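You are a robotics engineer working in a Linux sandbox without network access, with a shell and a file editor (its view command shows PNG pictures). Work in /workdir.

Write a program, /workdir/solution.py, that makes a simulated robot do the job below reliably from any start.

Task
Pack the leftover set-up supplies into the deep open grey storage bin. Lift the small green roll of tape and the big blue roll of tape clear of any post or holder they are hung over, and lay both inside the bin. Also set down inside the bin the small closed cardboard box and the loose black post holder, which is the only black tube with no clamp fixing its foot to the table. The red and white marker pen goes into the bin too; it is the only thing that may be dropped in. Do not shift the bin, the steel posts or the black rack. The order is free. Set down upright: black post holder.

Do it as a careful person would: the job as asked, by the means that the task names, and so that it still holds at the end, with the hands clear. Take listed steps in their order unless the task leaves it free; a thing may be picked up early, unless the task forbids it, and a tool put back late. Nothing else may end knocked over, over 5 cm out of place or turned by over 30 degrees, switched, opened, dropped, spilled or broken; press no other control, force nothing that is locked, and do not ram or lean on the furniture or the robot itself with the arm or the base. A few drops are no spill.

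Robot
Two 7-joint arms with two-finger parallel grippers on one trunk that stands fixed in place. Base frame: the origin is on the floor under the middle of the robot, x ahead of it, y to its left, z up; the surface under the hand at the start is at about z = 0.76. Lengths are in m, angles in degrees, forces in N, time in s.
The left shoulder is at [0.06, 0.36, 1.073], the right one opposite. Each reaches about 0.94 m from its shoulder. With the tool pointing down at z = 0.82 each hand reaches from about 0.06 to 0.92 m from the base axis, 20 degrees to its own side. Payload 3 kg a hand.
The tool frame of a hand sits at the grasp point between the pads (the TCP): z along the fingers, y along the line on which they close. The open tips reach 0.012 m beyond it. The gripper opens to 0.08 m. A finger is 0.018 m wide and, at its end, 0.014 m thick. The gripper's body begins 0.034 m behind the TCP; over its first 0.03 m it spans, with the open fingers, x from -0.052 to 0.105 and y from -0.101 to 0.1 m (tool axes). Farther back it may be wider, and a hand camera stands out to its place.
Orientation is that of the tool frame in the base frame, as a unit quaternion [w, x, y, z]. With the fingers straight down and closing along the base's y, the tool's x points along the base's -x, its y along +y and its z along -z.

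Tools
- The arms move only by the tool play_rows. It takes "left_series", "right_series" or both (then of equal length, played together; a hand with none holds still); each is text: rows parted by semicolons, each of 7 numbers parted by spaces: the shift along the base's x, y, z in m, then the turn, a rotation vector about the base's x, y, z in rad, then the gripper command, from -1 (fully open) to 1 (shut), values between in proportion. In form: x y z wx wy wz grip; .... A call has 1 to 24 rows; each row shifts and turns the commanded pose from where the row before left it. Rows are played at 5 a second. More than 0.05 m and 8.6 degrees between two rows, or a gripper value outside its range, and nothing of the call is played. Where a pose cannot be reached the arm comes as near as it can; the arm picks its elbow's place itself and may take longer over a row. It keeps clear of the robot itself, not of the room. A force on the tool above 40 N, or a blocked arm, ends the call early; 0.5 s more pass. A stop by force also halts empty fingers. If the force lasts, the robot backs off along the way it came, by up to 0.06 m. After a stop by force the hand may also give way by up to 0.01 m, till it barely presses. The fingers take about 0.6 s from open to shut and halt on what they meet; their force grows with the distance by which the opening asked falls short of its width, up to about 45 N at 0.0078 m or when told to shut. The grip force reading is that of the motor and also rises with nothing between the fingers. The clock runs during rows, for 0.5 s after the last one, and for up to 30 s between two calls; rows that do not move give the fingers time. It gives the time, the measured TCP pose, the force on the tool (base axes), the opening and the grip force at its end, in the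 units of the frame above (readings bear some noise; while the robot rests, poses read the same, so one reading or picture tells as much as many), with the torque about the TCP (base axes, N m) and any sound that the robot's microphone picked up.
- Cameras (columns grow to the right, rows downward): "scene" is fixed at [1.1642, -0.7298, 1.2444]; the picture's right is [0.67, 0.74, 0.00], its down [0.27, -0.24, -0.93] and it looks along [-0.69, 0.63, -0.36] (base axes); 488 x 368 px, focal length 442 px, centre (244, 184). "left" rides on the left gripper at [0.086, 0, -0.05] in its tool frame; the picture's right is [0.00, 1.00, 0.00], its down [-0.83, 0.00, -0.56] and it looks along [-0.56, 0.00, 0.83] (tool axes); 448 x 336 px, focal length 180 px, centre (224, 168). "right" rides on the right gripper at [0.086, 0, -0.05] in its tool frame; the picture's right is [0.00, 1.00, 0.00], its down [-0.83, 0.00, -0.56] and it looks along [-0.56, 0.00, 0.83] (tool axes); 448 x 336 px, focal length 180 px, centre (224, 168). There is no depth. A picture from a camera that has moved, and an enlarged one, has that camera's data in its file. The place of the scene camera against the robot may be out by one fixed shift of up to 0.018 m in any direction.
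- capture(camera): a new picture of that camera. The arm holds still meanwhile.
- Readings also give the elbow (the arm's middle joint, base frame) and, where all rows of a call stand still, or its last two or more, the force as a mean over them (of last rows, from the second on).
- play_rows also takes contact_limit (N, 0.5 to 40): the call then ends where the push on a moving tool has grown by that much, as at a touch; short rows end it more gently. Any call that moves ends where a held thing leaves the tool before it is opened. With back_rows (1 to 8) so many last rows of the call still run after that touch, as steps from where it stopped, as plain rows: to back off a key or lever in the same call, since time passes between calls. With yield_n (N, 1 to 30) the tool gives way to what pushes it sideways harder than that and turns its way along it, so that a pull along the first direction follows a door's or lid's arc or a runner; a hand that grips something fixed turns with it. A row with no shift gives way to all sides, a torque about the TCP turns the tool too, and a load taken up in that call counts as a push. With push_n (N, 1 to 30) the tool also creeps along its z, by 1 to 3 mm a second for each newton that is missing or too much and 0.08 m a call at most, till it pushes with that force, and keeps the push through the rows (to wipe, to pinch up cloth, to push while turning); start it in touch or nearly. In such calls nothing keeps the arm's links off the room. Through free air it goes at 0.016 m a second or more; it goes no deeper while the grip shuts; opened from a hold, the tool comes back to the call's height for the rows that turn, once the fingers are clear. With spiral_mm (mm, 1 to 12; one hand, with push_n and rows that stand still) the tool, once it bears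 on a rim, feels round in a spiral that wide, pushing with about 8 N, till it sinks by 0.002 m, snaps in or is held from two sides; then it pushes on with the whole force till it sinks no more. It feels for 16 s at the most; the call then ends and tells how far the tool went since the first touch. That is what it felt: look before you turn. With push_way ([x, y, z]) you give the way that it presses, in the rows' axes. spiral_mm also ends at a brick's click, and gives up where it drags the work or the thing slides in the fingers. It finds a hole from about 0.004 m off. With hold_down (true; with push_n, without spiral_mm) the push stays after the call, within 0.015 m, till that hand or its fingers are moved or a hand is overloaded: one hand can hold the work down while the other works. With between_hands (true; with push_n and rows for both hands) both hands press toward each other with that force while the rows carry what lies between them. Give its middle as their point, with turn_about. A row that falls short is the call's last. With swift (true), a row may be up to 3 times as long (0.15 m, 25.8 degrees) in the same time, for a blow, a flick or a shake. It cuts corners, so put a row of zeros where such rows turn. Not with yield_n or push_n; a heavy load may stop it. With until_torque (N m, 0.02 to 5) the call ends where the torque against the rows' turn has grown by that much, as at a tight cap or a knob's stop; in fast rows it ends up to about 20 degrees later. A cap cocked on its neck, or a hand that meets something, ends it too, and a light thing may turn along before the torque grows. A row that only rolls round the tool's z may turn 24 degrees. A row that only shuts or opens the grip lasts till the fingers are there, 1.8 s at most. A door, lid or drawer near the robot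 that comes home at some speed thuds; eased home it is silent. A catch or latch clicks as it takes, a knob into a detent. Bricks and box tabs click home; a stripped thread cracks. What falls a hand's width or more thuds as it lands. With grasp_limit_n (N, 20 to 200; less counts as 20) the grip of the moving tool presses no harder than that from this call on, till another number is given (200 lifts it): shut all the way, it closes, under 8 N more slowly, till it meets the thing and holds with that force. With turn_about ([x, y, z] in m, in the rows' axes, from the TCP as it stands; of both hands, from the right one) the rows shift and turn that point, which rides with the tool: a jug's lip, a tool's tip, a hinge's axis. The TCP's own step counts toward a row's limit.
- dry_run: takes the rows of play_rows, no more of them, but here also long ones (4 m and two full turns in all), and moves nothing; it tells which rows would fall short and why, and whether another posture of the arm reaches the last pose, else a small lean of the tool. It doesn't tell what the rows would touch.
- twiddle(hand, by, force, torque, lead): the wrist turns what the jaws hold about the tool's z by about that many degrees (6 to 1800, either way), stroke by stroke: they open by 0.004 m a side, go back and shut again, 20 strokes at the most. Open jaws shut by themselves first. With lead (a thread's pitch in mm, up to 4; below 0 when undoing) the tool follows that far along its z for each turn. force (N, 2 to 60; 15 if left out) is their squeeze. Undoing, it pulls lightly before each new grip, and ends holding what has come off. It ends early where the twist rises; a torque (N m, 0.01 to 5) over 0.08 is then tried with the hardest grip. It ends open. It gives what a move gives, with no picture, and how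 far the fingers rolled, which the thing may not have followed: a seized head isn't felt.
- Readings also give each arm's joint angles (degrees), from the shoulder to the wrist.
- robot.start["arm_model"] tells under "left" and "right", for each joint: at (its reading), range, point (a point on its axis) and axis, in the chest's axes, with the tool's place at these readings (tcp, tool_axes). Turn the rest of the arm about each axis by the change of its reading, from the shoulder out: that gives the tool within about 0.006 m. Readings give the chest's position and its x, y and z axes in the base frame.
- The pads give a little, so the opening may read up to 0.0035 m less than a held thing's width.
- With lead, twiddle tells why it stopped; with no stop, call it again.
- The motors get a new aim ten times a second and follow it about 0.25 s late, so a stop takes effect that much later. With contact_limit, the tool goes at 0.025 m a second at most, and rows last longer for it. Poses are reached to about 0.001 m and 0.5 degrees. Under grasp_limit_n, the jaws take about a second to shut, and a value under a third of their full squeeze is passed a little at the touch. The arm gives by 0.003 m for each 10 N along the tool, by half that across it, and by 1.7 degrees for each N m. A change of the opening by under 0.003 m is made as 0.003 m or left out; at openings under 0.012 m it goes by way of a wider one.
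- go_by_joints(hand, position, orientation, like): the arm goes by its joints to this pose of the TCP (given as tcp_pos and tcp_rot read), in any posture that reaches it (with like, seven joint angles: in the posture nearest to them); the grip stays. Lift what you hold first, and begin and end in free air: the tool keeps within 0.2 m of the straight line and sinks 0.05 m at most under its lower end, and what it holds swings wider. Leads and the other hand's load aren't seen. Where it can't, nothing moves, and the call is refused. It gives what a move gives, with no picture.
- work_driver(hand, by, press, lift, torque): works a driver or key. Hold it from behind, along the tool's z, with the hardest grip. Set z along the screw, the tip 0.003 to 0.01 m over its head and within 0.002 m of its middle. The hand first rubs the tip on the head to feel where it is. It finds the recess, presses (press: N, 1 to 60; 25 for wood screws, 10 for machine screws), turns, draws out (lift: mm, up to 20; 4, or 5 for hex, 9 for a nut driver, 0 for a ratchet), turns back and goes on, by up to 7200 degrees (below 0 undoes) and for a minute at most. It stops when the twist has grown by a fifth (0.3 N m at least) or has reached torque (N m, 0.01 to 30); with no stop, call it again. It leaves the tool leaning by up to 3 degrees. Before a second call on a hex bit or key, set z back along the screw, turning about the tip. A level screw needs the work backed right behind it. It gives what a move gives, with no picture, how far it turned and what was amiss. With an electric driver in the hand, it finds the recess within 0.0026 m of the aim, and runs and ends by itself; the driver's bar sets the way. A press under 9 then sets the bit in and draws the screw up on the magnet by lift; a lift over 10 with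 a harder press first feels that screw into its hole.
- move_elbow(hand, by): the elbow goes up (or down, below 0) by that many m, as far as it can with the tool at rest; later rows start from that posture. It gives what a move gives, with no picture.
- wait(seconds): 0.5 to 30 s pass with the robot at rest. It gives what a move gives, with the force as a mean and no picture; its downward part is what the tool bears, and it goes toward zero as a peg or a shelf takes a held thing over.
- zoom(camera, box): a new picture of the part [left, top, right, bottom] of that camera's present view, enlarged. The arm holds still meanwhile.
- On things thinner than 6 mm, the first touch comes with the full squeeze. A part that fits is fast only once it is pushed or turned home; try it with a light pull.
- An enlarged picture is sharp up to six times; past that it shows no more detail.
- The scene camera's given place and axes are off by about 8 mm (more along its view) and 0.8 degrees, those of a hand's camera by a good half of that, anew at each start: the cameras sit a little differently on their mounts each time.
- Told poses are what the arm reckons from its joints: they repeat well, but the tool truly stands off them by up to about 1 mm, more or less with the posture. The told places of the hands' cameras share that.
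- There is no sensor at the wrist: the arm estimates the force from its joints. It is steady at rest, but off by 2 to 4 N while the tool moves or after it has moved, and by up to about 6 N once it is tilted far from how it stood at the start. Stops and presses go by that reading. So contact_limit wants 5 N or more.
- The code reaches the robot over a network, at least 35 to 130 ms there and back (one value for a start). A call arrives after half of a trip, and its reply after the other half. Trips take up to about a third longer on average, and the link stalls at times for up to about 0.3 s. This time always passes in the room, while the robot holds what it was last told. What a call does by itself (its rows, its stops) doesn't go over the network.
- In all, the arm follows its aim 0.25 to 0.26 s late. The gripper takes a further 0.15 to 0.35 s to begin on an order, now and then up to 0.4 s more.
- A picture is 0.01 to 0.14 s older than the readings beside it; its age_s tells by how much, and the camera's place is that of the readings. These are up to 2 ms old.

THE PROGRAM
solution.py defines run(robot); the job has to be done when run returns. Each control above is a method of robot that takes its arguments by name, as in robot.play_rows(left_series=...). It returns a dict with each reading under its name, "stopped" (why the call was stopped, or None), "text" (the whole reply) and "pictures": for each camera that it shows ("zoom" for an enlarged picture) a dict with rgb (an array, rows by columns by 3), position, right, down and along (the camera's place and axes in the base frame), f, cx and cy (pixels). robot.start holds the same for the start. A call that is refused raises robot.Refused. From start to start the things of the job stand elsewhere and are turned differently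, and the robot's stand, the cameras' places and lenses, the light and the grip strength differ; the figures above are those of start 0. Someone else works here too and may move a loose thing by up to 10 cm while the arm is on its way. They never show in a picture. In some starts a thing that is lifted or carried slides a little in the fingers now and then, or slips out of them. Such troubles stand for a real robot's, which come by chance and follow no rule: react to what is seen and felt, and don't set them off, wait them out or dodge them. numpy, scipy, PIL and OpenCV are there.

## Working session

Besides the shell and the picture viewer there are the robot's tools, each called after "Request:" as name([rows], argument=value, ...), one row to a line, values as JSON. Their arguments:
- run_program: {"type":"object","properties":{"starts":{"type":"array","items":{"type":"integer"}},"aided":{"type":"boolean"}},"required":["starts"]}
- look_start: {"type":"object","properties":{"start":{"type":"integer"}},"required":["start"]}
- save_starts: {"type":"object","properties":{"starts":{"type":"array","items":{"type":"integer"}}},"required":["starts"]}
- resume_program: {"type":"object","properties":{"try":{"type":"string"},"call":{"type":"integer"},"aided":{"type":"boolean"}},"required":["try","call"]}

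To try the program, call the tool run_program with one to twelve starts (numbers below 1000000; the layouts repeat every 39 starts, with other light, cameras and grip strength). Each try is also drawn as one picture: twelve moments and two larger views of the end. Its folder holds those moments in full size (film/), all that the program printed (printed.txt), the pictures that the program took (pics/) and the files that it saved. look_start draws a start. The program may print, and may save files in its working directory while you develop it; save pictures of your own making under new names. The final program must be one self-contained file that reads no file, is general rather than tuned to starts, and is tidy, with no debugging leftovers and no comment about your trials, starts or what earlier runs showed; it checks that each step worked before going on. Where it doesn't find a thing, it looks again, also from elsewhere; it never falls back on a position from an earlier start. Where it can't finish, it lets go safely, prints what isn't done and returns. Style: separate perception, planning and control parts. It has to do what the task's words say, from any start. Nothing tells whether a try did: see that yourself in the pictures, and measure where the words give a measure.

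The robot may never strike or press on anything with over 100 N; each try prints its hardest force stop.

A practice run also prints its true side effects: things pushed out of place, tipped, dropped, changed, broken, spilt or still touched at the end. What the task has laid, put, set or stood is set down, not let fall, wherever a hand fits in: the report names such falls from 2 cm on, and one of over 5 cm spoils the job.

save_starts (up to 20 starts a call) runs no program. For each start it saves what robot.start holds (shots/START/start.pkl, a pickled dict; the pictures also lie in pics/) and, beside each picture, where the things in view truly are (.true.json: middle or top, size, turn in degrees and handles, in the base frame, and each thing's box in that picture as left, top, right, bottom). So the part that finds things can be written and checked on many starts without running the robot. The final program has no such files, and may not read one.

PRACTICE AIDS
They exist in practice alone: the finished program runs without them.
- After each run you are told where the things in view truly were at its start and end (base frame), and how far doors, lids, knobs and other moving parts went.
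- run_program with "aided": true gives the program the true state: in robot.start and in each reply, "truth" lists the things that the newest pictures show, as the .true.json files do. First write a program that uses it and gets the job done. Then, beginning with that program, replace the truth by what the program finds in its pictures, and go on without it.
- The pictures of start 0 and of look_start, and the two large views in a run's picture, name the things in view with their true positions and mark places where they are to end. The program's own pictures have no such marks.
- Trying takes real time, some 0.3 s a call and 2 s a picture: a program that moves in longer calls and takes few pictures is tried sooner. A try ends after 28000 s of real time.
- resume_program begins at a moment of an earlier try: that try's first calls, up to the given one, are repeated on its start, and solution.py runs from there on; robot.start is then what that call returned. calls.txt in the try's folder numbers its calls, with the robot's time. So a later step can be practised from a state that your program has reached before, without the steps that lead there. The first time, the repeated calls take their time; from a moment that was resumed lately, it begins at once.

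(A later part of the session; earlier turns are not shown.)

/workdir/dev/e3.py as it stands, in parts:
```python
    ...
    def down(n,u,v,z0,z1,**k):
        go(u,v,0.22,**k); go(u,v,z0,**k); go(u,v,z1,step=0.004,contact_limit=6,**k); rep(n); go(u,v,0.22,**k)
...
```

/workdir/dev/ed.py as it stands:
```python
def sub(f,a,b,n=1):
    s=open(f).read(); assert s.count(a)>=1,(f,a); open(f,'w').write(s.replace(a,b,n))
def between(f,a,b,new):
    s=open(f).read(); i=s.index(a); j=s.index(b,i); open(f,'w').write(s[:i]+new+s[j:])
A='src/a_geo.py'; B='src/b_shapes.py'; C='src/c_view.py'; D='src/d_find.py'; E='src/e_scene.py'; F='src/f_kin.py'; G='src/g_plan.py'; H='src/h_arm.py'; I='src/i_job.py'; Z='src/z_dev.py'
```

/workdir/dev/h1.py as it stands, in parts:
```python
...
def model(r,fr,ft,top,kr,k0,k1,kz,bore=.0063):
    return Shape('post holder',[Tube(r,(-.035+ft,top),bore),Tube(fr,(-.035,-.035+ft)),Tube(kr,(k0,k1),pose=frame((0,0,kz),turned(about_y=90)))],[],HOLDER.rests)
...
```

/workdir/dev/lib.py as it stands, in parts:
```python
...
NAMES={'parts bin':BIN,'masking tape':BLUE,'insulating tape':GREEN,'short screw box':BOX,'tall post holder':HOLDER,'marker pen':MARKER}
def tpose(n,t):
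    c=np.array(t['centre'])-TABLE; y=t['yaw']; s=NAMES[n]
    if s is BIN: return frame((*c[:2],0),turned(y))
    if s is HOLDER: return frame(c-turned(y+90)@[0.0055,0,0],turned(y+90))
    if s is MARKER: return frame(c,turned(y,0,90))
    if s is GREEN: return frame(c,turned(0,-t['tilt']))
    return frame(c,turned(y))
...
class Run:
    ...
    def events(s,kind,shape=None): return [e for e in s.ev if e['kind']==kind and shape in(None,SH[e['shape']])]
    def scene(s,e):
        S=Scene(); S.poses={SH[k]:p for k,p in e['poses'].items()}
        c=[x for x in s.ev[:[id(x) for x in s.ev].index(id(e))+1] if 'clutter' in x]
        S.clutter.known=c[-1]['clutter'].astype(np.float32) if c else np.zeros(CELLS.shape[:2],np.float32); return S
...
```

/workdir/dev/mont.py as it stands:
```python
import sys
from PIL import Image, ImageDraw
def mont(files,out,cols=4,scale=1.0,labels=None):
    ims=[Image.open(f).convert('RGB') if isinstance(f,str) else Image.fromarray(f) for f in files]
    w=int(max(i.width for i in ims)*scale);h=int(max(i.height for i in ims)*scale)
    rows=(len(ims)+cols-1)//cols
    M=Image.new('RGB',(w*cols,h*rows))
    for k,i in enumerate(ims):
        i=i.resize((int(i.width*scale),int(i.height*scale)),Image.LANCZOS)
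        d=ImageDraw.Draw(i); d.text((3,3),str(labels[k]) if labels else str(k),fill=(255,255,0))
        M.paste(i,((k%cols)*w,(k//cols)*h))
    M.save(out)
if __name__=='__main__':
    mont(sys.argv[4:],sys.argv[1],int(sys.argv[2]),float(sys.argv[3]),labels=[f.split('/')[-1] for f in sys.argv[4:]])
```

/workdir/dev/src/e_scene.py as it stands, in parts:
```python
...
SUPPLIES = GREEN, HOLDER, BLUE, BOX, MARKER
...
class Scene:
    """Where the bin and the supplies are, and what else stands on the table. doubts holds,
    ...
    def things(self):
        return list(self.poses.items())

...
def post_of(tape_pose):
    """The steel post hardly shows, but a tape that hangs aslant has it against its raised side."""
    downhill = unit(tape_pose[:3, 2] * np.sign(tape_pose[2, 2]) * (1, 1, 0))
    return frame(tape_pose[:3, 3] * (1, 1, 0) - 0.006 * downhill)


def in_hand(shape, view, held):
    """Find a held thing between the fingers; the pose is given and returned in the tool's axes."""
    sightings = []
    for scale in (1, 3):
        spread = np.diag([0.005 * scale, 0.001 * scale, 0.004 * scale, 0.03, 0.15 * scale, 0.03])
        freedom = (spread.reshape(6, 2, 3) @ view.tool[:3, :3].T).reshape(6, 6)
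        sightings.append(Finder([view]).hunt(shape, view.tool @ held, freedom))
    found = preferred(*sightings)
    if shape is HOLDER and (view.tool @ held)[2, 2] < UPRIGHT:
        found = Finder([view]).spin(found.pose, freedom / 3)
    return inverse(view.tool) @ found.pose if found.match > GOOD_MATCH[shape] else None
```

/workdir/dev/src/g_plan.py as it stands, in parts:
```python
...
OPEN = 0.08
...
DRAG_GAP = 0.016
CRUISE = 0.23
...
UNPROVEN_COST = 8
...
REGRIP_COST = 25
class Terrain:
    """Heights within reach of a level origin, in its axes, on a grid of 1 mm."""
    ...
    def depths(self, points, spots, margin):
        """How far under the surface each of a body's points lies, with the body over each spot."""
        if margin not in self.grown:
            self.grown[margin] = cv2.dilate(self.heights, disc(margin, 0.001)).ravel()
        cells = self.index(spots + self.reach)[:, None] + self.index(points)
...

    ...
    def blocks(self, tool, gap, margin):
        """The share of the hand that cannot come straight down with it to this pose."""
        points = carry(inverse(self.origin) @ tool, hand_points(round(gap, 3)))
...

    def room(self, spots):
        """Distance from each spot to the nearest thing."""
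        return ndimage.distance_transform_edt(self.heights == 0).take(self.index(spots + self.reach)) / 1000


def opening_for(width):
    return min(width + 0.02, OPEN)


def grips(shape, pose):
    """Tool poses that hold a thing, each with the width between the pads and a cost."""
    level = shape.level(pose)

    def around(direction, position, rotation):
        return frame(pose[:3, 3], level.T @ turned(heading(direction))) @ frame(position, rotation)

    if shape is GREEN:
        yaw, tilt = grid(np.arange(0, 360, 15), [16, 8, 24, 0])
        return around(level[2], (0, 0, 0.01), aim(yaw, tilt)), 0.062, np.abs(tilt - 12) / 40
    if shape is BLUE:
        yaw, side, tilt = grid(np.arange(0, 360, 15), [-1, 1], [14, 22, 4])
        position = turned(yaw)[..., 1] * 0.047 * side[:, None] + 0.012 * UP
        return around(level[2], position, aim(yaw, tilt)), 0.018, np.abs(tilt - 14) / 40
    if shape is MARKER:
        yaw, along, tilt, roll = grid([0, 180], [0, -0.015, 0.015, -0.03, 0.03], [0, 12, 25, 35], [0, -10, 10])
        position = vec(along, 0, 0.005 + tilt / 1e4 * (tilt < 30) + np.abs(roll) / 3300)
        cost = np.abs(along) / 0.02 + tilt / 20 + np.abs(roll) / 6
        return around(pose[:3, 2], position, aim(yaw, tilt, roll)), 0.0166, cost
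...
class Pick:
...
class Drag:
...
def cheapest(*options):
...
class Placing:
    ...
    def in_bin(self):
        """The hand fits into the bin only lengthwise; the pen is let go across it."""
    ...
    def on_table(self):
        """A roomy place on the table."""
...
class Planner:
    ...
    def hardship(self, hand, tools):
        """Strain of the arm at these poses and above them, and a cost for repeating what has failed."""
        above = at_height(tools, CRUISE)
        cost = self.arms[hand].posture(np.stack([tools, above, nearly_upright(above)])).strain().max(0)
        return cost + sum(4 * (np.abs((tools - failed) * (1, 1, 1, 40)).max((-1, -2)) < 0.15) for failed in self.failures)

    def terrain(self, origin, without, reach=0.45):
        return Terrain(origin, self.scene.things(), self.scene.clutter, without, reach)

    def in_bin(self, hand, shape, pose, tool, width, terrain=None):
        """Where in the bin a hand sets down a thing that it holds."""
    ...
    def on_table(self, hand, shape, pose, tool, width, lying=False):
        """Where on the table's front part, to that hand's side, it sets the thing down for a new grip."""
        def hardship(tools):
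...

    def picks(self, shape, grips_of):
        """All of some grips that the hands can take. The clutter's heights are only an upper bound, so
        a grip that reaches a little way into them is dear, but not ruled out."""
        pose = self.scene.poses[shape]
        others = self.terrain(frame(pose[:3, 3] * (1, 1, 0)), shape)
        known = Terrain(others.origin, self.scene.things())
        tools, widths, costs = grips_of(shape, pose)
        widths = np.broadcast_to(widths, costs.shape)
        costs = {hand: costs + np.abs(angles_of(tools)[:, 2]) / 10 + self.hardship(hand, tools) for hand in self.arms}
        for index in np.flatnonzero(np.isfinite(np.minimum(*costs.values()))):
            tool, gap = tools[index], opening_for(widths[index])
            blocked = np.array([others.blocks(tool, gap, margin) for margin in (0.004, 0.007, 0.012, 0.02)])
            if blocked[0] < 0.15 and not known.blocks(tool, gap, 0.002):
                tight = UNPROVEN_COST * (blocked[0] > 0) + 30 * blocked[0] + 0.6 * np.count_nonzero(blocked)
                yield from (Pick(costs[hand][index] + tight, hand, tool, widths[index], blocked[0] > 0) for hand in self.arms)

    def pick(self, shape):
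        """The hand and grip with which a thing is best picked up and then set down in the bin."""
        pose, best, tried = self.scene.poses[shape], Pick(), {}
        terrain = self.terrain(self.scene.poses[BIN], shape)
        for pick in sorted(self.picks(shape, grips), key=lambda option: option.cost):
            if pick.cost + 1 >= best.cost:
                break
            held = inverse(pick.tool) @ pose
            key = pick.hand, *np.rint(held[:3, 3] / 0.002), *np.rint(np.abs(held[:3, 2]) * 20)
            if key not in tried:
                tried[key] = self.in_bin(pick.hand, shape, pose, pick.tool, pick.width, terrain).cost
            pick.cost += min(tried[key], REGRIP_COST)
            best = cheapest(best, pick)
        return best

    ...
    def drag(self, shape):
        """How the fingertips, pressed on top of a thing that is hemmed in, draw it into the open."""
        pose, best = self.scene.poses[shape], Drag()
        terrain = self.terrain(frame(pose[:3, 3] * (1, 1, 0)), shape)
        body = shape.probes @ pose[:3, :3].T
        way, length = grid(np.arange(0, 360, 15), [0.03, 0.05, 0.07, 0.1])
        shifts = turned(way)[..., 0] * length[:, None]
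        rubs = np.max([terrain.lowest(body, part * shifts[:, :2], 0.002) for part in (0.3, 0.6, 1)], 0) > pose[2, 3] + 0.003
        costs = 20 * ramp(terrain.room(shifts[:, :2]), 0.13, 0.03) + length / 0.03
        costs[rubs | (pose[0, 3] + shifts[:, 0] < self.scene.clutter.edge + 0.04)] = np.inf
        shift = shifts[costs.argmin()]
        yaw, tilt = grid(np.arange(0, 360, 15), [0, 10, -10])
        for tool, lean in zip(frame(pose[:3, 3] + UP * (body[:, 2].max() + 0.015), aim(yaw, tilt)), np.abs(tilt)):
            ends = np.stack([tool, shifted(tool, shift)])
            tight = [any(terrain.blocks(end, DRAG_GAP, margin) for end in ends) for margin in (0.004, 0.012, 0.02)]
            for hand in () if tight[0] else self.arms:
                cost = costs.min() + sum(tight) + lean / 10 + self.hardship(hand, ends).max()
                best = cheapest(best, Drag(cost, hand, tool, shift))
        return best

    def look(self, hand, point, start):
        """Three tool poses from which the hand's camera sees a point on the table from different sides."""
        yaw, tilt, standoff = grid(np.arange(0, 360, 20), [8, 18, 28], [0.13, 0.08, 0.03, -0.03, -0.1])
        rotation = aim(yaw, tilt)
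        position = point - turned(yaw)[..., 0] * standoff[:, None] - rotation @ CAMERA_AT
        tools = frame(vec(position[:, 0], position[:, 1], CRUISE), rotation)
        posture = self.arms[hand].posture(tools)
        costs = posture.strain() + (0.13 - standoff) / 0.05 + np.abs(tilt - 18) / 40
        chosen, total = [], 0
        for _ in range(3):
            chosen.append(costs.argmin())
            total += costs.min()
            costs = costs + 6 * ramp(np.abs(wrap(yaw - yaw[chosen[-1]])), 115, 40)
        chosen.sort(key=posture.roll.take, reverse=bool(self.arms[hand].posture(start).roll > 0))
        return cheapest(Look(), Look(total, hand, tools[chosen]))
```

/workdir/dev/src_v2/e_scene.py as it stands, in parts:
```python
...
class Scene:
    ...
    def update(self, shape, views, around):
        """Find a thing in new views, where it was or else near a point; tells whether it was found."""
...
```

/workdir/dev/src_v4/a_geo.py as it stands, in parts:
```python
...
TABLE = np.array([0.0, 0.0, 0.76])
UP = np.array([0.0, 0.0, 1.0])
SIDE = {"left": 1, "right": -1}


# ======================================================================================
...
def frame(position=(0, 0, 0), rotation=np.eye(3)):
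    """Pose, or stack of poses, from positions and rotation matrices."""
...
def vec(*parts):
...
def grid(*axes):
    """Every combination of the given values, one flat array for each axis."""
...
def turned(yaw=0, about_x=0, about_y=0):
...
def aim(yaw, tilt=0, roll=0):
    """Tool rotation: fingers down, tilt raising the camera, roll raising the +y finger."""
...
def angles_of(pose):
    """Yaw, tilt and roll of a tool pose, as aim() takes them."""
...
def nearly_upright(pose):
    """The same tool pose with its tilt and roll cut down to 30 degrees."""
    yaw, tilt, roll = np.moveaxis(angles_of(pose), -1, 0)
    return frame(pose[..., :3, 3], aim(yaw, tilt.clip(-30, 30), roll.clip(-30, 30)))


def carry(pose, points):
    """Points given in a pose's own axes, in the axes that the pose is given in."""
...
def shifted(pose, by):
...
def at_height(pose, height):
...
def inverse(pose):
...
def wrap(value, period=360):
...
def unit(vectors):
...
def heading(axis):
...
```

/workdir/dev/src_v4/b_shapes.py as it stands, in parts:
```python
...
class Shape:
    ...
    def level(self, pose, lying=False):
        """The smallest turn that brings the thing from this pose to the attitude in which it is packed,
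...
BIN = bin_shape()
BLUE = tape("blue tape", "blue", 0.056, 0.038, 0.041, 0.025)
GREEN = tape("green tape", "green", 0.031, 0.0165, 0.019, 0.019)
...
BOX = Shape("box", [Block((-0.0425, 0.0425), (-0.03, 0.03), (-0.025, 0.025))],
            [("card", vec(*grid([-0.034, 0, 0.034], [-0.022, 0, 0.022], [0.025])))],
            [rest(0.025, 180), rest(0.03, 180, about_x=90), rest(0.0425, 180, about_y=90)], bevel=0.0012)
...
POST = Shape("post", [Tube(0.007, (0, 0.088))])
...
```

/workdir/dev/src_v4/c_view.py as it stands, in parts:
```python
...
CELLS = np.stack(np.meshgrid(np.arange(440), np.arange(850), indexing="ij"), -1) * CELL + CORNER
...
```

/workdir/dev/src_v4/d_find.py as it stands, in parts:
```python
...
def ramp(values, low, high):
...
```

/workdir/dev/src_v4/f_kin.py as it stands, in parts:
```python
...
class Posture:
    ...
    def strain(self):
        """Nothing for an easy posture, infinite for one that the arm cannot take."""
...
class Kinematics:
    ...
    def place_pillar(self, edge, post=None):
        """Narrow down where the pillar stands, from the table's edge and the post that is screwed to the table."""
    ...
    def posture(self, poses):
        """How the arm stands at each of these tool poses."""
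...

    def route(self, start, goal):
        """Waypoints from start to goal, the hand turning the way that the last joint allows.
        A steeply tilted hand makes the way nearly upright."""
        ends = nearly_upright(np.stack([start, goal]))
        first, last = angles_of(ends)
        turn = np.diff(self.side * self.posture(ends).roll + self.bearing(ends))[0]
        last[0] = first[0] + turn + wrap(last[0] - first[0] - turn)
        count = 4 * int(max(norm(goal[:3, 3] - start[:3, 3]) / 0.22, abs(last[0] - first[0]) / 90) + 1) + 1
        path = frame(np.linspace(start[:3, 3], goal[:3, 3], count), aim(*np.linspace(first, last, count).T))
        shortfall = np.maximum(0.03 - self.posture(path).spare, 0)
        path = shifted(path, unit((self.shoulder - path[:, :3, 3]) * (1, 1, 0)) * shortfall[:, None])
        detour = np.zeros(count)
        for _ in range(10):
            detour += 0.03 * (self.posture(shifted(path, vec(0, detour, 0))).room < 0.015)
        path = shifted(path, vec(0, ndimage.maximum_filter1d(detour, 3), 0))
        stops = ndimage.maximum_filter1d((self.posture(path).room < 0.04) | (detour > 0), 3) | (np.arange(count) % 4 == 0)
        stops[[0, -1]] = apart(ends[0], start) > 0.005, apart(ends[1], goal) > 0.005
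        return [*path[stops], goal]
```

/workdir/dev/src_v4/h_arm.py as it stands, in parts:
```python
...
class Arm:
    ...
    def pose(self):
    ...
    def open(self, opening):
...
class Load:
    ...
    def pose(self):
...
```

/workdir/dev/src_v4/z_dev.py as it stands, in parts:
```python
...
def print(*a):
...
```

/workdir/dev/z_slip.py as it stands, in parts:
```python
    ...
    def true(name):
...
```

```bash
cd /workdir/dev && cp -r src src_v5 && python - <<'E'
from ed import *
between(F,'    def route(self, start, goal):','        first, last = angles_of(ends)','''    def within_reach(self, poses):
        shortfall = np.maximum(0.03 - self.posture(poses).spare, 0)
        return shifted(poses, unit((self.shoulder - poses[..., :3, 3]) * (1, 1, 0)) * shortfall[..., None])

    def stopover(self, poses):
        """Where a hand that is steeply tilted at these poses stands up to travel, its last joint still in range."""
        upright, roll = self.within_reach(nearly_upright(poses)), self.posture(poses).roll
        limit = np.maximum(np.abs(roll), 135)
        roll = roll + wrap(self.posture(upright).roll - roll)
        yaw = self.side * (roll.clip(-limit, limit) - roll)
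        return frame(upright[..., :3, 3], turned(yaw) @ upright[..., :3, :3])

    def route(self, start, goal):
        """Waypoints from start to goal, the hand turning the way that the last joint allows."""
        ends = self.stopover(np.stack([start, goal]))
''')
between(F,'        shortfall = np.maximum(0.03 - self.posture(path).spare, 0)','        for _ in range(10):','''        path, detour = self.within_reach(path), np.zeros(count)
''')
between(G,'        above = at_height(tools, CRUISE)\n        cost = self.arms','    def terrain(self','''        arm, above = self.arms[hand], at_height(tools, CRUISE)
        cost = arm.posture(np.stack([tools, above])).strain().max(0)
        steep = np.isfinite(cost) & (np.abs(angles_of(above)[:, 1:]).max(1) > STEEP)
        if steep.any():
            cost[steep] = np.maximum(cost[steep], arm.posture(arm.stopover(above[steep])).strain())
        differences = (np.abs((tools - failed) * (1, 1, 1, 40)).max((1, 2)) for failed in self.failures)
        return cost + sum(4 * (difference < 0.15) for difference in differences)

''')
sub(A,'''    """The same tool pose with its tilt and roll cut down to 30 degrees."""''','''    """The same tool pose with a steep tilt or roll cut down."""''')
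sub(A,'tilt.clip(-30, 30), roll.clip(-30, 30)','tilt.clip(-STEEP, STEEP), roll.clip(-STEEP, STEEP)')
sub(A,'SIDE = {"left": 1, "right": -1}\n','SIDE = {"left": 1, "right": -1}\nSTEEP = 30\n')
sub(G,'yaw, tilt = grid(np.arange(0, 360, 15), [16, 8, 24, 0])','yaw, tilt = grid(np.arange(0, 360, 7.5), [16, 8, 24, 0, 32])')
sub(G,'0.062, np.abs(tilt - 12) / 40','0.062, ((tilt - 12) / 16) ** 2')
sub(G,'def opening_for(width):','''class Surround:
    """What stands around a thing. The clutter's heights are only an upper bound, so reaching a little
    way into them is dear, but not ruled out."""

    def __init__(self, scene, shape):
        self.shape, self.pose = shape, scene.poses[shape]
        origin = frame(self.pose[:3, 3] * (1, 1, 0))
        self.suspected = Terrain(origin, scene.things(), scene.clutter, shape)
        self.known = Terrain(origin, scene.things(), without=shape)
        self.itself = Terrain(origin, [(shape, self.pose)])

    def crowding(self, tool, gap):
        """Cost of bringing the hand straight down to this pose."""
        blocked = np.array([self.suspected.blocks(tool, gap, margin) for margin in (0.004, 0.007, 0.012, 0.02)])
        if blocked[0] > 0.15 or self.known.blocks(tool, gap, 0.002):
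            return np.inf
        return (UNPROVEN_COST + 30 * blocked[0]) * (blocked[0] > 0) + 0.6 * np.count_nonzero(blocked)

    def rubbing(self, shifts):
        """Cost of sliding the thing over the table by each of these shifts."""
        body = carry(frame(self.pose[:3, 3] * UP, self.pose[:3, :3]), self.shape.probes)
        known, suspected = (np.max([terrain.depths(body, part * shifts, 0.002) for part in (0.3, 0.6, 1)], 0) > 0.003
                            for terrain in (self.known, self.suspected))
        return np.where(known.any(1), np.inf, 3 * suspected.any(1) + 200 * suspected.mean(1))


def opening_for(width):''')
between(G,'    def picks(self, shape, grips_of):','    def pick(self, shape):','''    def picks(self, shape, grips_of):
        """All of some grips that the hands can take."""
        surround = Surround(self.scene, shape)
        tools, widths, costs = grips_of(shape, surround.pose)
        widths = np.broadcast_to(widths, costs.shape)
        costs = {hand: costs + np.abs(angles_of(tools)[:, 2]) / 10 + self.hardship(hand, tools) for hand in self.arms}
        for index in np.flatnonzero(np.isfinite(np.minimum(*costs.values()))):
            tool, width = tools[index], widths[index]
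            if not surround.itself.blocks(tool, opening_for(width), 0.002):
                crowding = surround.crowding(tool, opening_for(width))
                for hand in self.arms:
                    yield Pick(costs[hand][index] + crowding, hand, tool, width, crowding > UNPROVEN_COST)

''')
between(G,'        pose, best = self.scene.poses[shape], Drag()','    def look(self, hand','''        surround, best = Surround(self.scene, shape), Drag()
        way, length = grid(np.arange(0, 360, 15), [0.03, 0.05, 0.07, 0.1])
        shifts = turned(way)[..., 0] * length[:, None]
        costs = surround.rubbing(shifts[:, :2]) + length / 0.03
        costs += 20 * ramp(surround.suspected.room(shifts[:, :2], 0.06), 0.13, 0.03)
        costs[surround.pose[0, 3] + shifts[:, 0] < self.scene.clutter.edge + 0.04] = np.inf
        yaw, tilt = grid(np.arange(0, 360, 15), [0, 10, -10, 20])
        top = carry(surround.pose, shape.corners)[:, 2].max()
        tools = at_height(frame(surround.pose[:3, 3], aim(yaw, tilt)), top + 0.016)
        for index in np.argsort(costs)[:4]:
            ends = shifted(tools, shifts[index])
            crowding = [surround.crowding(tool, DRAG_GAP) + surround.crowding(end, DRAG_GAP) for tool, end in zip(tools, ends)]
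            for hand in self.arms:
                total = np.maximum(self.hardship(hand, tools), self.hardship(hand, ends)) + crowding + np.abs(tilt) / 10
                best = cheapest(best, Drag(costs[index] + total.min(), hand, tools[total.argmin()], shifts[index]))
        return best

''')
between(G,'    def room(self, spots):','class Surround','''    def room(self, spots, height=0.0):
        """Distance from each spot to the nearest thing that is higher than this."""
        return ndimage.distance_transform_edt(self.heights <= height).take(self.index(spots + self.reach)) / 1000


''')
E
cat > q11.py <<'E'
from lib import *
for n,shapes in (('025_start170',[GREEN]),('025_start159',[BOX]),('025_start162',[BOX]),('025_start168',[BOX,GREEN]),('025_start158',[GREEN]),('017_start102',[GREEN])):
  R=Run(n)
  for s in shapes:
    e=R.events('pick',s)[0]; S=R.scene(e); S.clutter.edge=R.events('pick')[0]['poses']['blue tape'][0,3]-.16
    for K in R.K.values(): K.place_pillar(S.clutter.edge,S.poses.get(POST))
    P=Planner(S,R.K); t0=time.time(); pk=P.pick(s); print(n,s.name,pk.hand,'%.1f'%pk.cost,pk.cramped,*(() if pk.hand is None else (angles_of(pk.tool).round(),)),'%.1fs'%(time.time()-t0))
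    if pk.hand:
        pl=P.in_bin(pk.hand,s,S.poses[s],pk.tool,pk.width); print('    place %.1f'%pl.cost, *(() if pl.tool is None else (angles_of(inverse(S.poses[BIN])@pl.tool).round(),'fall %.0f'%(1000*(pl.tool@inverse(pk.tool)@S.poses[s]-pl.rest)[2,3]))))
    if s is BOX:
        t0=time.time(); d=P.drag(s); print('    drag',d.hand,'%.1f'%d.cost,*(() if d.hand is None else (angles_of(d.tool).round(),d.shift.round(3))),'%.1fs'%(time.time()-t0))
E
python q11.py
```

```text
025_start170 green tape left 41.3 True [110.  35.   8.] 0.4s
    place inf
025_start159 box None inf True 0.2s
    drag right 13.5 [-75.  10.   0.] [-0.  -0.1  0. ] 0.4s
025_start162 box right 13.1 True [50. 14.  0.] 0.9s
    place 1.1 [-174.   16.   10.] fall 6
    drag right 14.8 [-30.  10.   0.] [ 0.035 -0.061  0.   ] 0.4s
025_start168 box right 13.5 True [133.  14.   0.] 0.4s
    place 0.8 [178.  14.   6.] fall 3
    drag right 8.0 [15. -0.  0.] [-0.1  0.   0. ] 0.4s
025_start168 green tape left 19.2 True [89. 36.  0.] 0.7s
    place 7.6 [-165.   12.  -24.] fall 29
025_start158 green tape left 20.3 True [89. 38.  0.] 0.7s
    place 8.1 [-165.   10.  -20.] fall 28
017_start102 green tape left 23.6 True [110.  34.   7.] 0.4s
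    place 7.9 [-15.  10.  20.] fall 28
```

```bash
cd /workdir/dev && cat > q12.py <<'E'
from lib import *
import json
R=Run('025_start170')
def layout(s):
    d={}
    for f in glob.glob(f'/workdir/shots/{s}/pics/*.true.json'):
        T=json.load(open(f)); T=T if isinstance(T,list) else T.get('things',T)
        d.update({t['name']:t for t in T if 'centre' in t and t['name'] in NAMES})
    return {NAMES[n]:tpose(n,t) for n,t in d.items()}
if __name__=='__main__':
  for s in map(int,sys.argv[1:]):
    S=Scene(); S.poses=layout(s); S.clutter.known=np.zeros(CELLS.shape[:2],np.float32)
    if len(S.poses)<6: print(s,'missing',[x.name for x in SUPPLIES if x not in S.poses]); continue
    S.poses[POST]=post_of(S.poses[GREEN]); S.clutter.edge=S.poses[BLUE][0,3]-.16
    for K in R.K.values(): K.place_pillar(S.clutter.edge,S.poses[POST])
    P=Planner(S,R.K); out=[]
    for shape in SUPPLIES:
        for k in range(4):
            pk=P.pick(shape)
            if pk.hand is None or pk.cramped and shape is BOX and k==0:
                d=P.drag(shape) if shape is BOX else Drag()
                if d.hand is None: out.append(shape.name[:5]+' NONE!!'); break
                S.poses[shape]=shifted(S.poses[shape],d.shift); out.append('drag %.0f'%d.cost); continue
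            pl=P.in_bin(pk.hand,shape,S.poses[shape],pk.tool,pk.width)
            if pl.cost<=REGRIP_COST:
                out.append('%s %s %.0f/%.0f f%.0f'%(shape.name[:5],pk.hand[0],pk.cost,pl.cost,1000*(pl.tool@inverse(pk.tool)@S.poses[shape]-pl.rest)[2,3])); S.poses[shape]=pl.rest; break
            pl=P.on_table(pk.hand,shape,S.poses[shape],pk.tool,pk.width)
            if pl.cost>REGRIP_COST: out.append(shape.name[:5]+' NO TABLE!!'); break
            S.poses[shape]=pl.rest; out.append('regrip')
        else: out.append('LOOP!!')
    print(s,' | '.join(out),flush=True)
E
(python q12.py $(seq 0 2 38) > v/a.txt 2>&1 &  python q12.py $(seq 1 2 38) > v/b.txt 2>&1; wait); sort -n v/a.txt v/b.txt
```

```text
0 green l 11/9 f30 | post  r 1/1 f1 | blue  l 2/2 f12 | box r 1/1 f6 | marke l 6/3 f21
1 green l 9/7 f28 | post  r 1/1 f0 | blue  r 2/2 f14 | box r 2/1 f6 | marke l 4/3 f25
2 green l 11/8 f28 | post  l 1/0 f-0 | blue  l 2/2 f12 | box r 1/1 f7 | marke l 4/3 f25
3 regrip | green r 8/8 f29 | post  r 1/1 f1 | blue  r 2/2 f14 | drag 3 | box r 2/2 f10 | marke l 3/3 f26
4 green l 15/9 f28 | post  l 2/1 f-0 | blue  r 3/3 f12 | box r 2/1 f6 | marke l 4/3 f25
5 green l 10/8 f29 | post  l 1/1 f0 | blue  r 2/2 f15 | box r 1/1 f5 | marke l 4/3 f28
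6 green l 10/8 f29 | post  l 1/1 f-0 | blue  l 2/2 f12 | box r 1/1 f6 | marke l 3/3 f24
7 green l 10/7 f27 | post  l 1/1 f0 | blue  l 3/3 f12 | box r 1/1 f6 | marke l 4/3 f29
8 green l 9/8 f29 | post  l 1/1 f0 | blue  l 2/2 f13 | box r 1/1 f6 | marke l 4/3 f28
9 green l 10/8 f29 | post  l 1/1 f0 | blue  l 3/3 f15 | box r 1/1 f7 | marke l 4/3 f24
10 green l 9/8 f29 | post  l 1/1 f0 | blue  l 2/2 f14 | box r 1/1 f5 | marke l 3/3 f24
11 green l 11/8 f29 | post  l 2/1 f1 | blue  r 2/2 f13 | box r 1/1 f6 | marke l 3/3 f24
12 green l 11/8 f29 | post  l 1/1 f0 | blue  r 2/2 f15 | box r 1/1 f7 | marke l 3/3 f30
13 green l 11/8 f29 | post  l 1/1 f-0 | blue  r 2/2 f15 | box r 1/1 f7 | marke l 3/3 f27
14 regrip | green r 8/8 f29 | post  r 2/0 f0 | blue  r 2/2 f14 | box r 2/2 f9 | marke l 4/3 f25
15 green l 9/8 f29 | post  l 1/1 f0 | blue  l 2/2 f14 | box r 1/1 f8 | marke l 4/3 f29
16 green l 11/8 f29 | post  l 1/1 f-0 | blue  l 2/2 f14 | box r 2/1 f5 | marke l 3/3 f24
17 green l 10/8 f29 | post  l 1/1 f-0 | blue  l 2/2 f14 | box r 1/1 f8 | marke l 3/3 f25
18 green l 11/8 f29 | post  l 2/1 f1 | blue  l 2/2 f12 | box r 1/1 f5 | marke l 4/3 f28
19 green l 10/8 f29 | post  r 1/1 f1 | blue  l 2/2 f12 | box r 1/1 f6 | marke r 3/3 f24
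20 green l 9/8 f29 | post  l 0/0 f1 | blue  l 2/2 f14 | box r 5/2 f10 | marke l 4/3 f29
21 green l 9/8 f29 | post  l 1/1 f0 | blue  l 2/2 f14 | box r 1/1 f6 | marke l 4/3 f28
22 green l 23/8 f29 | post  l 1/1 f0 | blue  l 2/2 f14 | box r 1/1 f6 | marke l 4/4 f29
23 green l 12/8 f29 | post  l 2/2 f0 | blue  l 2/2 f12 | box r 1/1 f6 | marke l 4/3 f24
24 green l 14/8 f29 | post  l 1/1 f-0 | blue  r 2/2 f12 | box r 1/1 f7 | marke l 4/3 f33
25 green l 9/7 f28 | post  l 1/0 f1 | blue  l 2/2 f14 | box r 3/1 f6 | marke l 4/3 f28
26 green l 11/8 f29 | post  l 1/1 f0 | blue  l 2/2 f14 | box r 2/1 f5 | marke l 3/3 f25
27 green l 9/8 f29 | post  l 1/1 f0 | blue  l 2/2 f14 | box r 2/2 f9 | marke l 3/3 f24
28 green l 11/8 f29 | post  l 1/1 f0 | blue  l 4/4 f13 | box r 1/1 f5 | marke l 3/3 f25
29 green NONE!! | post  l 1/1 f0 | blue  l 3/2 f15 | box r 1/1 f6 | marke l 3/3 f24
30 green l 10/8 f29 | post  l 1/0 f1 | blue  l 2/2 f13 | box r 1/1 f3 | marke l 3/3 f24
31 green l 11/8 f29 | post  l 1/1 f0 | blue  r 3/3 f12 | box r 1/1 f5 | marke l 4/4 f30
32 green l 10/8 f29 | post  r 1/1 f0 | blue  l 4/4 f20 | box r 2/1 f4 | marke r 3/3 f24
33 green l 9/8 f29 | post  l 1/1 f0 | blue  r 2/2 f15 | box l 2/2 f6 | marke l 4/3 f29
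34 green l 11/8 f29 | post  l 1/1 f-0 | blue  r 2/2 f14 | box r 3/1 f8 | marke r 4/3 f24
35 green l 10/8 f29 | post  l 1/0 f1 | blue  l 2/2 f14 | box r 2/1 f6 | marke l 3/3 f24
36 green l 9/7 f28 | post  r 1/1 f-0 | blue  l 2/2 f12 | box l 1/1 f7 | marke l 3/3 f26
37 green l 11/9 f29 | post  l 1/1 f-0 | blue  l 2/2 f12 | box r 1/1 f6 | marke l 4/3 f25
38 green l 9/8 f27 | post  l 1/1 f0 | blue  l 3/2 f14 | box r 1/1 f7 | marke l 4/3 f30
```

```bash
cd /workdir/dev && python - <<'E'
from ed import *
sub(F,'upright, roll = self.within_reach(nearly_upright(poses)), self.posture(poses).roll','upright, roll = nearly_upright(poses), self.posture(poses).roll')
sub(F,'return frame(upright[..., :3, 3], turned(yaw) @ upright[..., :3, :3])','return self.within_reach(frame(upright[..., :3, 3], turned(yaw) @ upright[..., :3, :3]))')
E
cat > q10.py <<'E'
from lib import *
R=Run('025_start170'); K=R.K['left']; K.place_pillar(.56)
print(K.model['range'])
for x,y in ((.86,.235),(.86,.285),(.86,.335),(.86,.385),(.86,.435),(.87,.385)):
  pose=frame((x,y,.023),turned(0,-20.5)); S=Scene(); S.poses={GREEN:pose,POST:post_of(pose)}; S.clutter.known=np.zeros(CELLS.shape[:2],np.float32)
  P=Planner(S,R.K); print(x,y)
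  for p in sorted(P.picks(GREEN,grips),key=lambda p:p.cost)[:5]:
    if np.isfinite(p.cost):
      t=p.tool; ab=at_height(t,CRUISE); po=K.posture(np.stack([t,ab,K.stopover(ab)]))
      print('  %.1f'%p.cost,angles_of(t).round(),'spare',po.spare.round(3),'roll',po.roll.round(),'bend',po.bend.round(),'tw',po.twist.round(),'low %.3f'%po.low[0],'stopover',K.stopover(ab)[:3,3].round(3),angles_of(K.stopover(ab)).round())
E
python q10.py
```

```text
[[-164.  164.]
 [ -99.   99.]
 [-164.  164.]
 [   6.  174.]
 [-164.  164.]
 [ -33.  179.]
 [-209.  119.]]
0.86 0.235
  15.5 [111.  35.   8.] spare [0.016 0.022 0.028] roll [138. 147. 145.] bend [58. 69. 71.] tw [42. 38. 33.] low 0.113 stopover [0.838 0.242 0.23 ] [107.  30.   8.]
0.86 0.285
  15.1 [111.  35.   8.] spare [0.015 0.02  0.028] roll [135. 144. 143.] bend [60. 71. 73.] tw [42. 38. 32.] low 0.116 stopover [0.838 0.291 0.23 ] [107.  30.   8.]
  15.5 [118.  34.  10.] spare [0.021 0.027 0.029] roll [142. 151. 150.] bend [56. 68. 70.] tw [42. 38. 33.] low 0.116 stopover [0.845 0.29  0.23 ] [115.  30.  10.]
0.86 0.335
  15.3 [118.  34.  10.] spare [0.018 0.023 0.029] roll [140. 149. 147.] bend [59. 71. 73.] tw [41. 37. 33.] low 0.118 stopover [0.841 0.339 0.23 ] [115.  30.  10.]
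0.86 0.385
0.86 0.435
0.87 0.385
```

```bash
cd /workdir/dev && cat > q10.py <<'E'
from lib import *
R=Run('025_start170'); K=R.K['left']; K.place_pillar(.56)
for x,y in ((.86,.385),(.86,.435)):
  pose=frame((x,y,.023),turned(0,-20.5)); S=Scene(); S.poses={GREEN:pose,POST:post_of(pose)}; print(x,y)
  known=Terrain(frame((x,y,0)),S.things()); level=GREEN.level(pose)
  yaw,tilt,back,roll=grid(np.arange(0,180,7.5),[8,12,16,20,24,28,32,40],[0,0.004],[0,-7,7])
  tools=frame(pose[:3,3],level.T@turned(heading(level[2])))@frame(vec(0,0,.01)-turned(yaw)[...,0]*back[:,None],aim(yaw,tilt,roll))
  ab=at_height(tools,CRUISE); po=K.posture(np.stack([tools,ab]))
  for i in np.flatnonzero((po.spare.min(0)>0.011)&(abs(po.roll).max(0)<160)&(po.low[0]>0.095)&(po.bend.min(0)>14)):
      if not known.blocks(tools[i],OPEN,.002): print('  ',yaw[i],tilt[i],back[i],roll[i],angles_of(tools[i]).round(),'spare',po.spare[:,i].round(3),'roll',po.roll[:,i].round(),'bend',po.bend[:,i].round(),'tw',po.twist[:,i].round(),'low %.3f'%po.low[0,i])
E
python q10.py; grep -h "green" ../runs/*start29/log.txt ../runs/*start107/log.txt ../runs/*start68/log.txt 2>/dev/null | grep -E "PICK|shut" | head; ls ../runs | tr '\n' ' '
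```

```text
0.86 0.385
   7.5 12 0.0 -7 [99. 32. -4.] spare [0.015 0.018] roll [116. 124.] bend [61. 73.] tw [38. 34.] low 0.124
   7.5 16 0.0 -7 [99. 36. -4.] spare [0.013 0.018] roll [114. 122.] bend [63. 74.] tw [42. 38.] low 0.116
   15.0 16 0.0 -7 [106.  36.  -1.] spare [0.019 0.025] roll [119. 129.] bend [59. 70.] tw [42. 38.] low 0.116
   15.0 20 0.0 -7 [106.  40.  -1.] spare [0.018 0.026] roll [117. 126.] bend [60. 70.] tw [47. 42.] low 0.108
   15.0 20 0.004 -7 [106.  40.  -1.] spare [0.018 0.025] roll [117. 126.] bend [60. 70.] tw [47. 42.] low 0.109
   15.0 24 0.0 -7 [106.  44.  -1.] spare [0.017 0.027] roll [114. 124.] bend [62. 71.] tw [51. 47.] low 0.099
   15.0 24 0.004 -7 [106.  44.  -1.] spare [0.017 0.026] roll [114. 124.] bend [62. 71.] tw [51. 47.] low 0.100
   22.5 16 0.0 -7 [113.  35.   1.] spare [0.025 0.031] roll [126. 136.] bend [55. 66.] tw [43. 38.] low 0.117
   22.5 20 0.0 -7 [113.  39.   1.] spare [0.025 0.034] roll [122. 132.] bend [56. 66.] tw [48. 42.] low 0.109
   22.5 20 0.004 -7 [113.  39.   1.] spare [0.025 0.033] roll [123. 133.] bend [56. 66.] tw [48. 42.] low 0.109
   22.5 24 0.0 -7 [113.  43.   1.] spare [0.025 0.036] roll [119. 129.] bend [57. 66.] tw [52. 47.] low 0.100
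   22.5 24 0.004 -7 [113.  43.   1.] spare [0.025 0.035] roll [119. 130.] bend [57. 66.] tw [52. 47.] low 0.101
   30.0 16 0.0 0 [118.  34.  10.] spare [0.011 0.015] roll [138. 147.] bend [64. 75.] tw [40. 37.] low 0.119
   30.0 16 0.0 -7 [121.  34.   3.] spare [0.03  0.037] roll [133. 143.] bend [51. 63.] tw [43. 37.] low 0.117
   30.0 20 0.0 0 [118.  38.  10.] spare [0.014 0.02 ] roll [135. 144.] bend [63. 73.] tw [45. 41.] low 0.110
   30.0 20 0.0 -7 [121.  38.   3.] spare [0.032 0.041] roll [128. 139.] bend [51. 62.] tw [48. 42.] low 0.109
   30.0 24 0.0 0 [118.  42.  10.] spare [0.016 0.025] roll [131. 141.] bend [62. 71.] tw [50. 46.] low 0.101
   30.0 24 0.0 -7 [121.  42.   3.] spare [0.033 0.044] roll [124. 136.] bend [52. 61.] tw [54. 47.] low 0.101
   30.0 24 0.004 0 [118.  42.  10.] spare [0.015 0.024] roll [132. 141.] bend [62. 71.] tw [50. 46.] low 0.102
   30.0 24 0.004 -7 [121.  42.   3.] spare [0.032 0.043] roll [125. 136.] bend [52. 61.] tw [53. 47.] low 0.102
   37.5 20 0.0 0 [126.  37.  12.] spare [0.021 0.028] roll [140. 150.] bend [58. 68.] tw [46. 41.] low 0.111
   37.5 20 0.0 -7 [128.  36.   6.] spare [0.037 0.047] roll [135. 147.] bend [47. 58.] tw [48. 41.] low 0.110
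   37.5 24 0.0 0 [126.  41.  12.] spare [0.024 0.034] roll [136. 147.] bend [57. 66.] tw [51. 46.] low 0.102
   37.5 24 0.0 -7 [128.  40.   6.] spare [0.04  0.052] roll [130. 143.] bend [47. 56.] tw [54. 46.] low 0.102
   37.5 24 0.004 0 [126.  41.  12.] spare [0.023 0.033] roll [137. 147.] bend [57. 66.] tw [51. 46.] low 0.103
   37.5 24 0.004 -7 [128.  40.   6.] spare [0.038 0.05 ] roll [131. 143.] bend [47. 56.] tw [54. 46.] low 0.103
   37.5 28 0.0 -7 [128.  44.   6.] spare [0.041 0.056] roll [126. 138.] bend [48. 55.] tw [60. 52.] low 0.095
   37.5 28 0.004 -7 [128.  44.   6.] spare [0.04  0.055] roll [126. 139.] bend [48. 55.] tw [60. 51.] low 0.095
   45.0 24 0.0 0 [133.  39.  14.] spare [0.032 0.043] roll [142. 153.] bend [52. 62.] tw [52. 46.] low 0.103
   45.0 24 0.0 -7 [135.  38.   8.] spare [0.045 0.059] roll [137. 150.] bend [43. 52.] tw [54. 45.] low 0.103
   45.0 28 0.0 0 [133.  43.  14.] spare [0.035 0.049] roll [137. 149.] bend [51. 59.] tw [58. 51.] low 0.096
   45.0 28 0.0 -7 [135.  42.   8.] spare [0.048 0.064] roll [131. 145.] bend [43. 50.] tw [61. 51.] low 0.096
   45.0 28 0.004 0 [133.  43.  14.] spare [0.033 0.047] roll [138. 150.] bend [51. 60.] tw [58. 51.] low 0.096
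   45.0 28 0.004 -7 [135.  42.   8.] spare [0.046 0.062] roll [132. 146.] bend [43. 51.] tw [61. 50.] low 0.096
   52.5 28 0.0 0 [141.  41.  16.] spare [0.043 0.057] roll [143. 156.] bend [46. 54.] tw [59. 50.] low 0.097
   52.5 28 0.0 -7 [142.  40.   9.] spare [0.053 0.071] roll [138. 153.] bend [38. 46.] tw [61. 49.] low 0.097
0.86 0.435
   22.5 16 0.0 -7 [113.  35.   1.] spare [0.016 0.021] roll [125. 134.] bend [59. 71.] tw [41. 37.] low 0.118
   22.5 20 0.0 -7 [113.  39.   1.] spare [0.016 0.023] roll [122. 131.] bend [60. 70.] tw [46. 41.] low 0.109
   22.5 20 0.004 -7 [113.  39.   1.] spare [0.016 0.023] roll [122. 132.] bend [60. 70.] tw [46. 41.] low 0.110
   22.5 24 0.0 -7 [113.  43.   1.] spare [0.016 0.025] roll [119. 129.] bend [61. 70.] tw [50. 46.] low 0.100
   22.5 24 0.004 -7 [113.  43.   1.] spare [0.015 0.025] roll [119. 129.] bend [61. 70.] tw [50. 46.] low 0.101
   30.0 16 0.0 -7 [121.  34.   3.] spare [0.022 0.027] roll [132. 141.] bend [55. 67.] tw [41. 36.] low 0.118
   30.0 20 0.0 -7 [121.  38.   3.] spare [0.023 0.031] roll [128. 138.] bend [55. 66.] tw [46. 41.] low 0.110
   30.0 24 0.0 -7 [121.  42.   3.] spare [0.024 0.034] roll [124. 135.] bend [56. 65.] tw [51. 46.] low 0.102
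   30.0 24 0.004 -7 [121.  42.   3.] spare [0.023 0.033] roll [125. 135.] bend [56. 65.] tw [51. 46.] low 0.102
   37.5 20 0.0 0 [126.  37.  12.] spare [0.012 0.018] roll [140. 149.] bend [63. 73.] tw [44. 40.] low 0.111
   37.5 20 0.0 -7 [128.  36.   6.] spare [0.029 0.038] roll [134. 145.] bend [51. 62.] tw [46. 40.] low 0.111
   37.5 24 0.0 0 [126.  41.  12.] spare [0.015 0.024] roll [137. 146.] bend [62. 71.] tw [49. 45.] low 0.102
   37.5 24 0.0 -7 [128.  40.   6.] spare [0.031 0.042] roll [130. 141.] bend [51. 60.] tw [52. 45.] low 0.103
   37.5 24 0.004 0 [126.  41.  12.] spare [0.014 0.022] roll [137. 146.] bend [62. 71.] tw [49. 45.] low 0.102
   37.5 24 0.004 -7 [128.  40.   6.] spare [0.03  0.041] roll [130. 142.] bend [51. 60.] tw [52. 45.] low 0.103
   37.5 28 0.004 -7 [128.  44.   6.] spare [0.032 0.045] roll [126. 138.] bend [51. 59.] tw [57. 50.] low 0.095
   45.0 24 0.0 0 [133.  39.  14.] spare [0.023 0.032] roll [142. 152.] bend [56. 66.] tw [50. 44.] low 0.103
   45.0 24 0.0 -7 [135.  38.   8.] spare [0.038 0.049] roll [136. 148.] bend [46. 56.] tw [52. 44.] low 0.104
   45.0 28 0.0 0 [133.  43.  14.] spare [0.026 0.039] roll [137. 148.] bend [55. 64.] tw [55. 49.] low 0.095
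   45.0 28 0.0 -7 [135.  42.   8.] spare [0.04  0.055] roll [131. 144.] bend [46. 54.] tw [58. 50.] low 0.096
   45.0 28 0.004 0 [133.  43.  14.] spare [0.025 0.037] roll [138. 149.] bend [56. 64.] tw [55. 49.] low 0.096
   45.0 28 0.004 -7 [135.  42.   8.] spare [0.038 0.053] roll [132. 145.] bend [46. 54.] tw [58. 49.] low 0.097
   52.5 24 0.0 0 [141.  37.  16.] spare [0.03 0.04] roll [148. 159.] bend [52. 61.] tw [51. 44.] low 0.105
   52.5 28 0.0 0 [141.  41.  16.] spare [0.034 0.047] roll [143. 155.] bend [50. 59.] tw [57. 49.] low 0.097
   52.5 28 0.0 -7 [142.  40.   9.] spare [0.046 0.062] roll [138. 151.] bend [41. 50.] tw [59. 48.] low 0.098
   60.0 28 0.0 -7 [150.  38.  11.] spare [0.051 0.068] roll [145. 160.] bend [37. 45.] tw [58. 46.] low 0.098
003_start10 004_start10 005_start10 006_start10 007_start10 008_start16 008_start20 009_start0 010_start59 011_start39 011_start40 011_start41 011_start42 011_start43 011_start44 011_start55 011_start59 011_start64 011_start67 011_start72 011_start77 012_start64 013_start16 013_start19 013_start20 013_start22 013_start25 013_start29 013_start3 013_start31 013_start33 013_start34 013_start38 013_start4 014_start10 014_start16 015_start10 015_start25 015_start3 016_start25 017_start102 017_start103 017_start105 017_start109 017_start111 017_start116 017_start78 017_start79 017_start82 017_start86 017_start93 017_start98 018_start102 018_start86 019_start102 019_start86 020_start119 020_start122 020_start123 020_start124 020_start126 020_start127 020_start128 020_start129 021_start123 022_start119 022_start122 022_start123 022_start124 022_start126 022_start127 022_start128 022_start129 023_start119 023_start123 023_start124 023_start126 023_start128 023_start129 024_start119 024_start123 024_start124 024_start126 024_start128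 024_start129 025_start158 025_start159 025_start161 025_start162 025_start163 025_start165 025_start166 025_start167 025_start168 025_start169 025_start170 025_start172 
```

Request:
look_start(start=29)

```text
time_s: 0.0
left_tcp_pos: [0.4906, 0.3706, 1.1447]
left_tcp_rot: [0.001, 0.0, 1.0, 0.0]
left_force: [0.0, 0.0, 0.0]
left_ft_torque: [0.0, 0.0, 0.0]
left_finger_gap: 0.0799
left_gripper_force: 0.0
left_joint angles: [0.2, -23.1, -1.4, 131.7, -0.6, 71.3, -0.9]
left_elbow: [0.0119, 0.362, 1.396]
right_tcp_pos: [0.5634, -0.1764, 1.1794]
right_tcp_rot: [0.0, 0.0, 1.0, 0.0]
right_force: [0.0, 0.0, 0.0]
right_ft_torque: [0.0, 0.0, 0.0]
right_finger_gap: 0.0799
right_gripper_force: 0.0
right_joint angles: [15.0, -4.9, 4.9, 108.2, 0.4, 76.7, 19.7]
right_elbow: [0.1109, -0.3388, 1.395]
chest position: [-0.0001, -0.0001, 1.0731]
chest axes: [[1.0, -0.0002, 0.0], [0.0002, 1.0, 0.0], [0.0, 0.0, 1.0]]
pictures: runs/026_start29/pics/000_scene.png, runs/026_start29/pics/000_right.png, runs/026_start29/pics/000_left.png
```

```bash
cd /workdir/dev && python - <<'E'
from ed import *
between(G,'        yaw, tilt = grid(np.arange(0, 360, 7.5)','    if shape is BLUE:','''        yaw, tilt, roll = grid(np.arange(0, 360, 7.5), [16, 8, 24, 0, 32], [0, -5, 5])
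        return around(level[2], (0, 0, 0.01), aim(yaw, tilt, roll)), 0.062, ((tilt - 12) / 16) ** 2 + np.abs(roll) / 2
''')
sub(E,'0.004 * scale, 0.03, 0.15 * scale, 0.03]','0.004 * scale, 0.015 + 0.015 * scale, 0.15 * scale, 0.03]')
E
cat > q10.py <<'E'
from lib import *
R=Run('025_start170'); K=R.K['left']; K.place_pillar(.56)
for x,y in ((.86,.235),(.86,.285),(.86,.335),(.86,.385),(.86,.435),(.865,.385),(.81,.335)):
 for dz,dt in ((0,0),(-.003,2),(.002,-2)):
  pose=frame((x,y,.024+dz),turned(dt,-21+dt)); S=Scene(); S.poses={GREEN:pose,POST:post_of(pose)}; S.clutter.known=np.zeros(CELLS.shape[:2],np.float32)
  P=Planner(S,R.K); t0=time.time(); L=[p for p in sorted(P.picks(GREEN,grips),key=lambda p:p.cost) if np.isfinite(p.cost)]; print(x,y,len(L),'%.1fs'%(time.time()-t0),end='')
  for p in L[:1]:
      t=p.tool; ab=at_height(t,CRUISE); po=K.posture(np.stack([t,ab,K.stopover(ab)]))
      print('  %.1f'%p.cost,angles_of(t).round(),'spare',po.spare.round(3),'roll',po.roll.round(),'low %.3f'%po.low[0],end='')
  print()
E
python q10.py
```

```text
0.86 0.235 4 0.2s  6.9 [111.  36.   8.] spare [0.016 0.022 0.028] roll [138. 147. 145.] low 0.113
0.86 0.235 6 0.2s  8.9 [94. 35. -5.] spare [0.015 0.022 0.029] roll [117. 126. 128.] low 0.113
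0.86 0.235 5 0.2s  7.6 [116.  36.  11.] spare [0.017 0.024 0.028] roll [142. 151. 150.] low 0.112
0.86 0.285 6 0.2s  6.5 [111.  36.   8.] spare [0.015 0.02  0.028] roll [135. 144. 142.] low 0.116
0.86 0.285 6 0.2s  8.6 [94. 35. -5.] spare [0.015 0.02  0.029] roll [114. 123. 125.] low 0.115
0.86 0.285 5 0.2s  7.2 [116.  36.  11.] spare [0.016 0.022 0.028] roll [140. 149. 147.] low 0.115
0.86 0.335 5 0.2s  7.9 [106.  36.   1.] spare [0.019 0.025 0.029] roll [123. 132. 134.] low 0.116
0.86 0.335 4 0.2s  14.8 [113.  34.   7.] spare [0.016 0.02  0.029] roll [135. 144. 142.] low 0.118
0.86 0.335 5 0.2s  7.0 [116.  36.  11.] spare [0.013 0.018 0.028] roll [138. 147. 144.] low 0.116
0.86 0.385 3 0.2s  7.9 [113.  35.   3.] spare [0.019 0.024 0.029] roll [128. 137. 136.] low 0.118
0.86 0.385 2 0.2s  16.3 [108.  34.   0.] spare [0.018 0.023 0.029] roll [123. 132. 133.] low 0.118
0.86 0.385 3 0.2s  8.3 [111.  37.   4.] spare [0.014 0.019 0.028] roll [126. 135. 134.] low 0.117
0.86 0.435 1 0.2s  16.9 [120.  34.   6.] spare [0.016 0.021 0.029] roll [133. 142. 141.] low 0.119
0.86 0.435 1 0.2s  16.6 [115.  34.   2.] spare [0.015 0.019 0.029] roll [128. 137. 136.] low 0.119
0.86 0.435 1 0.2s  17.5 [125.  34.   9.] spare [0.016 0.021 0.029] roll [139. 148. 146.] low 0.119
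0.865 0.385 2 0.2s  8.2 [113.  35.   3.] spare [0.015 0.02  0.029] roll [129. 138. 136.] low 0.117
0.865 0.385 2 0.2s  16.6 [108.  34.   0.] spare [0.013 0.018 0.029] roll [124. 133. 133.] low 0.117
0.865 0.385 2 0.2s  17.4 [118.  36.   7.] spare [0.015 0.021 0.028] roll [134. 143. 141.] low 0.116
0.81 0.335 47 0.3s  3.0 [90. 37. -0.] spare [0.037 0.041 0.043] roll [107. 117. 120.] low 0.131
0.81 0.335 45 0.3s  4.7 [92. 43.  0.] spare [0.036 0.044 0.046] roll [105. 115. 121.] low 0.115
0.81 0.335 49 0.3s  2.7 [88. 39.  0.] spare [0.032 0.035 0.039] roll [105. 115. 118.] low 0.130
```

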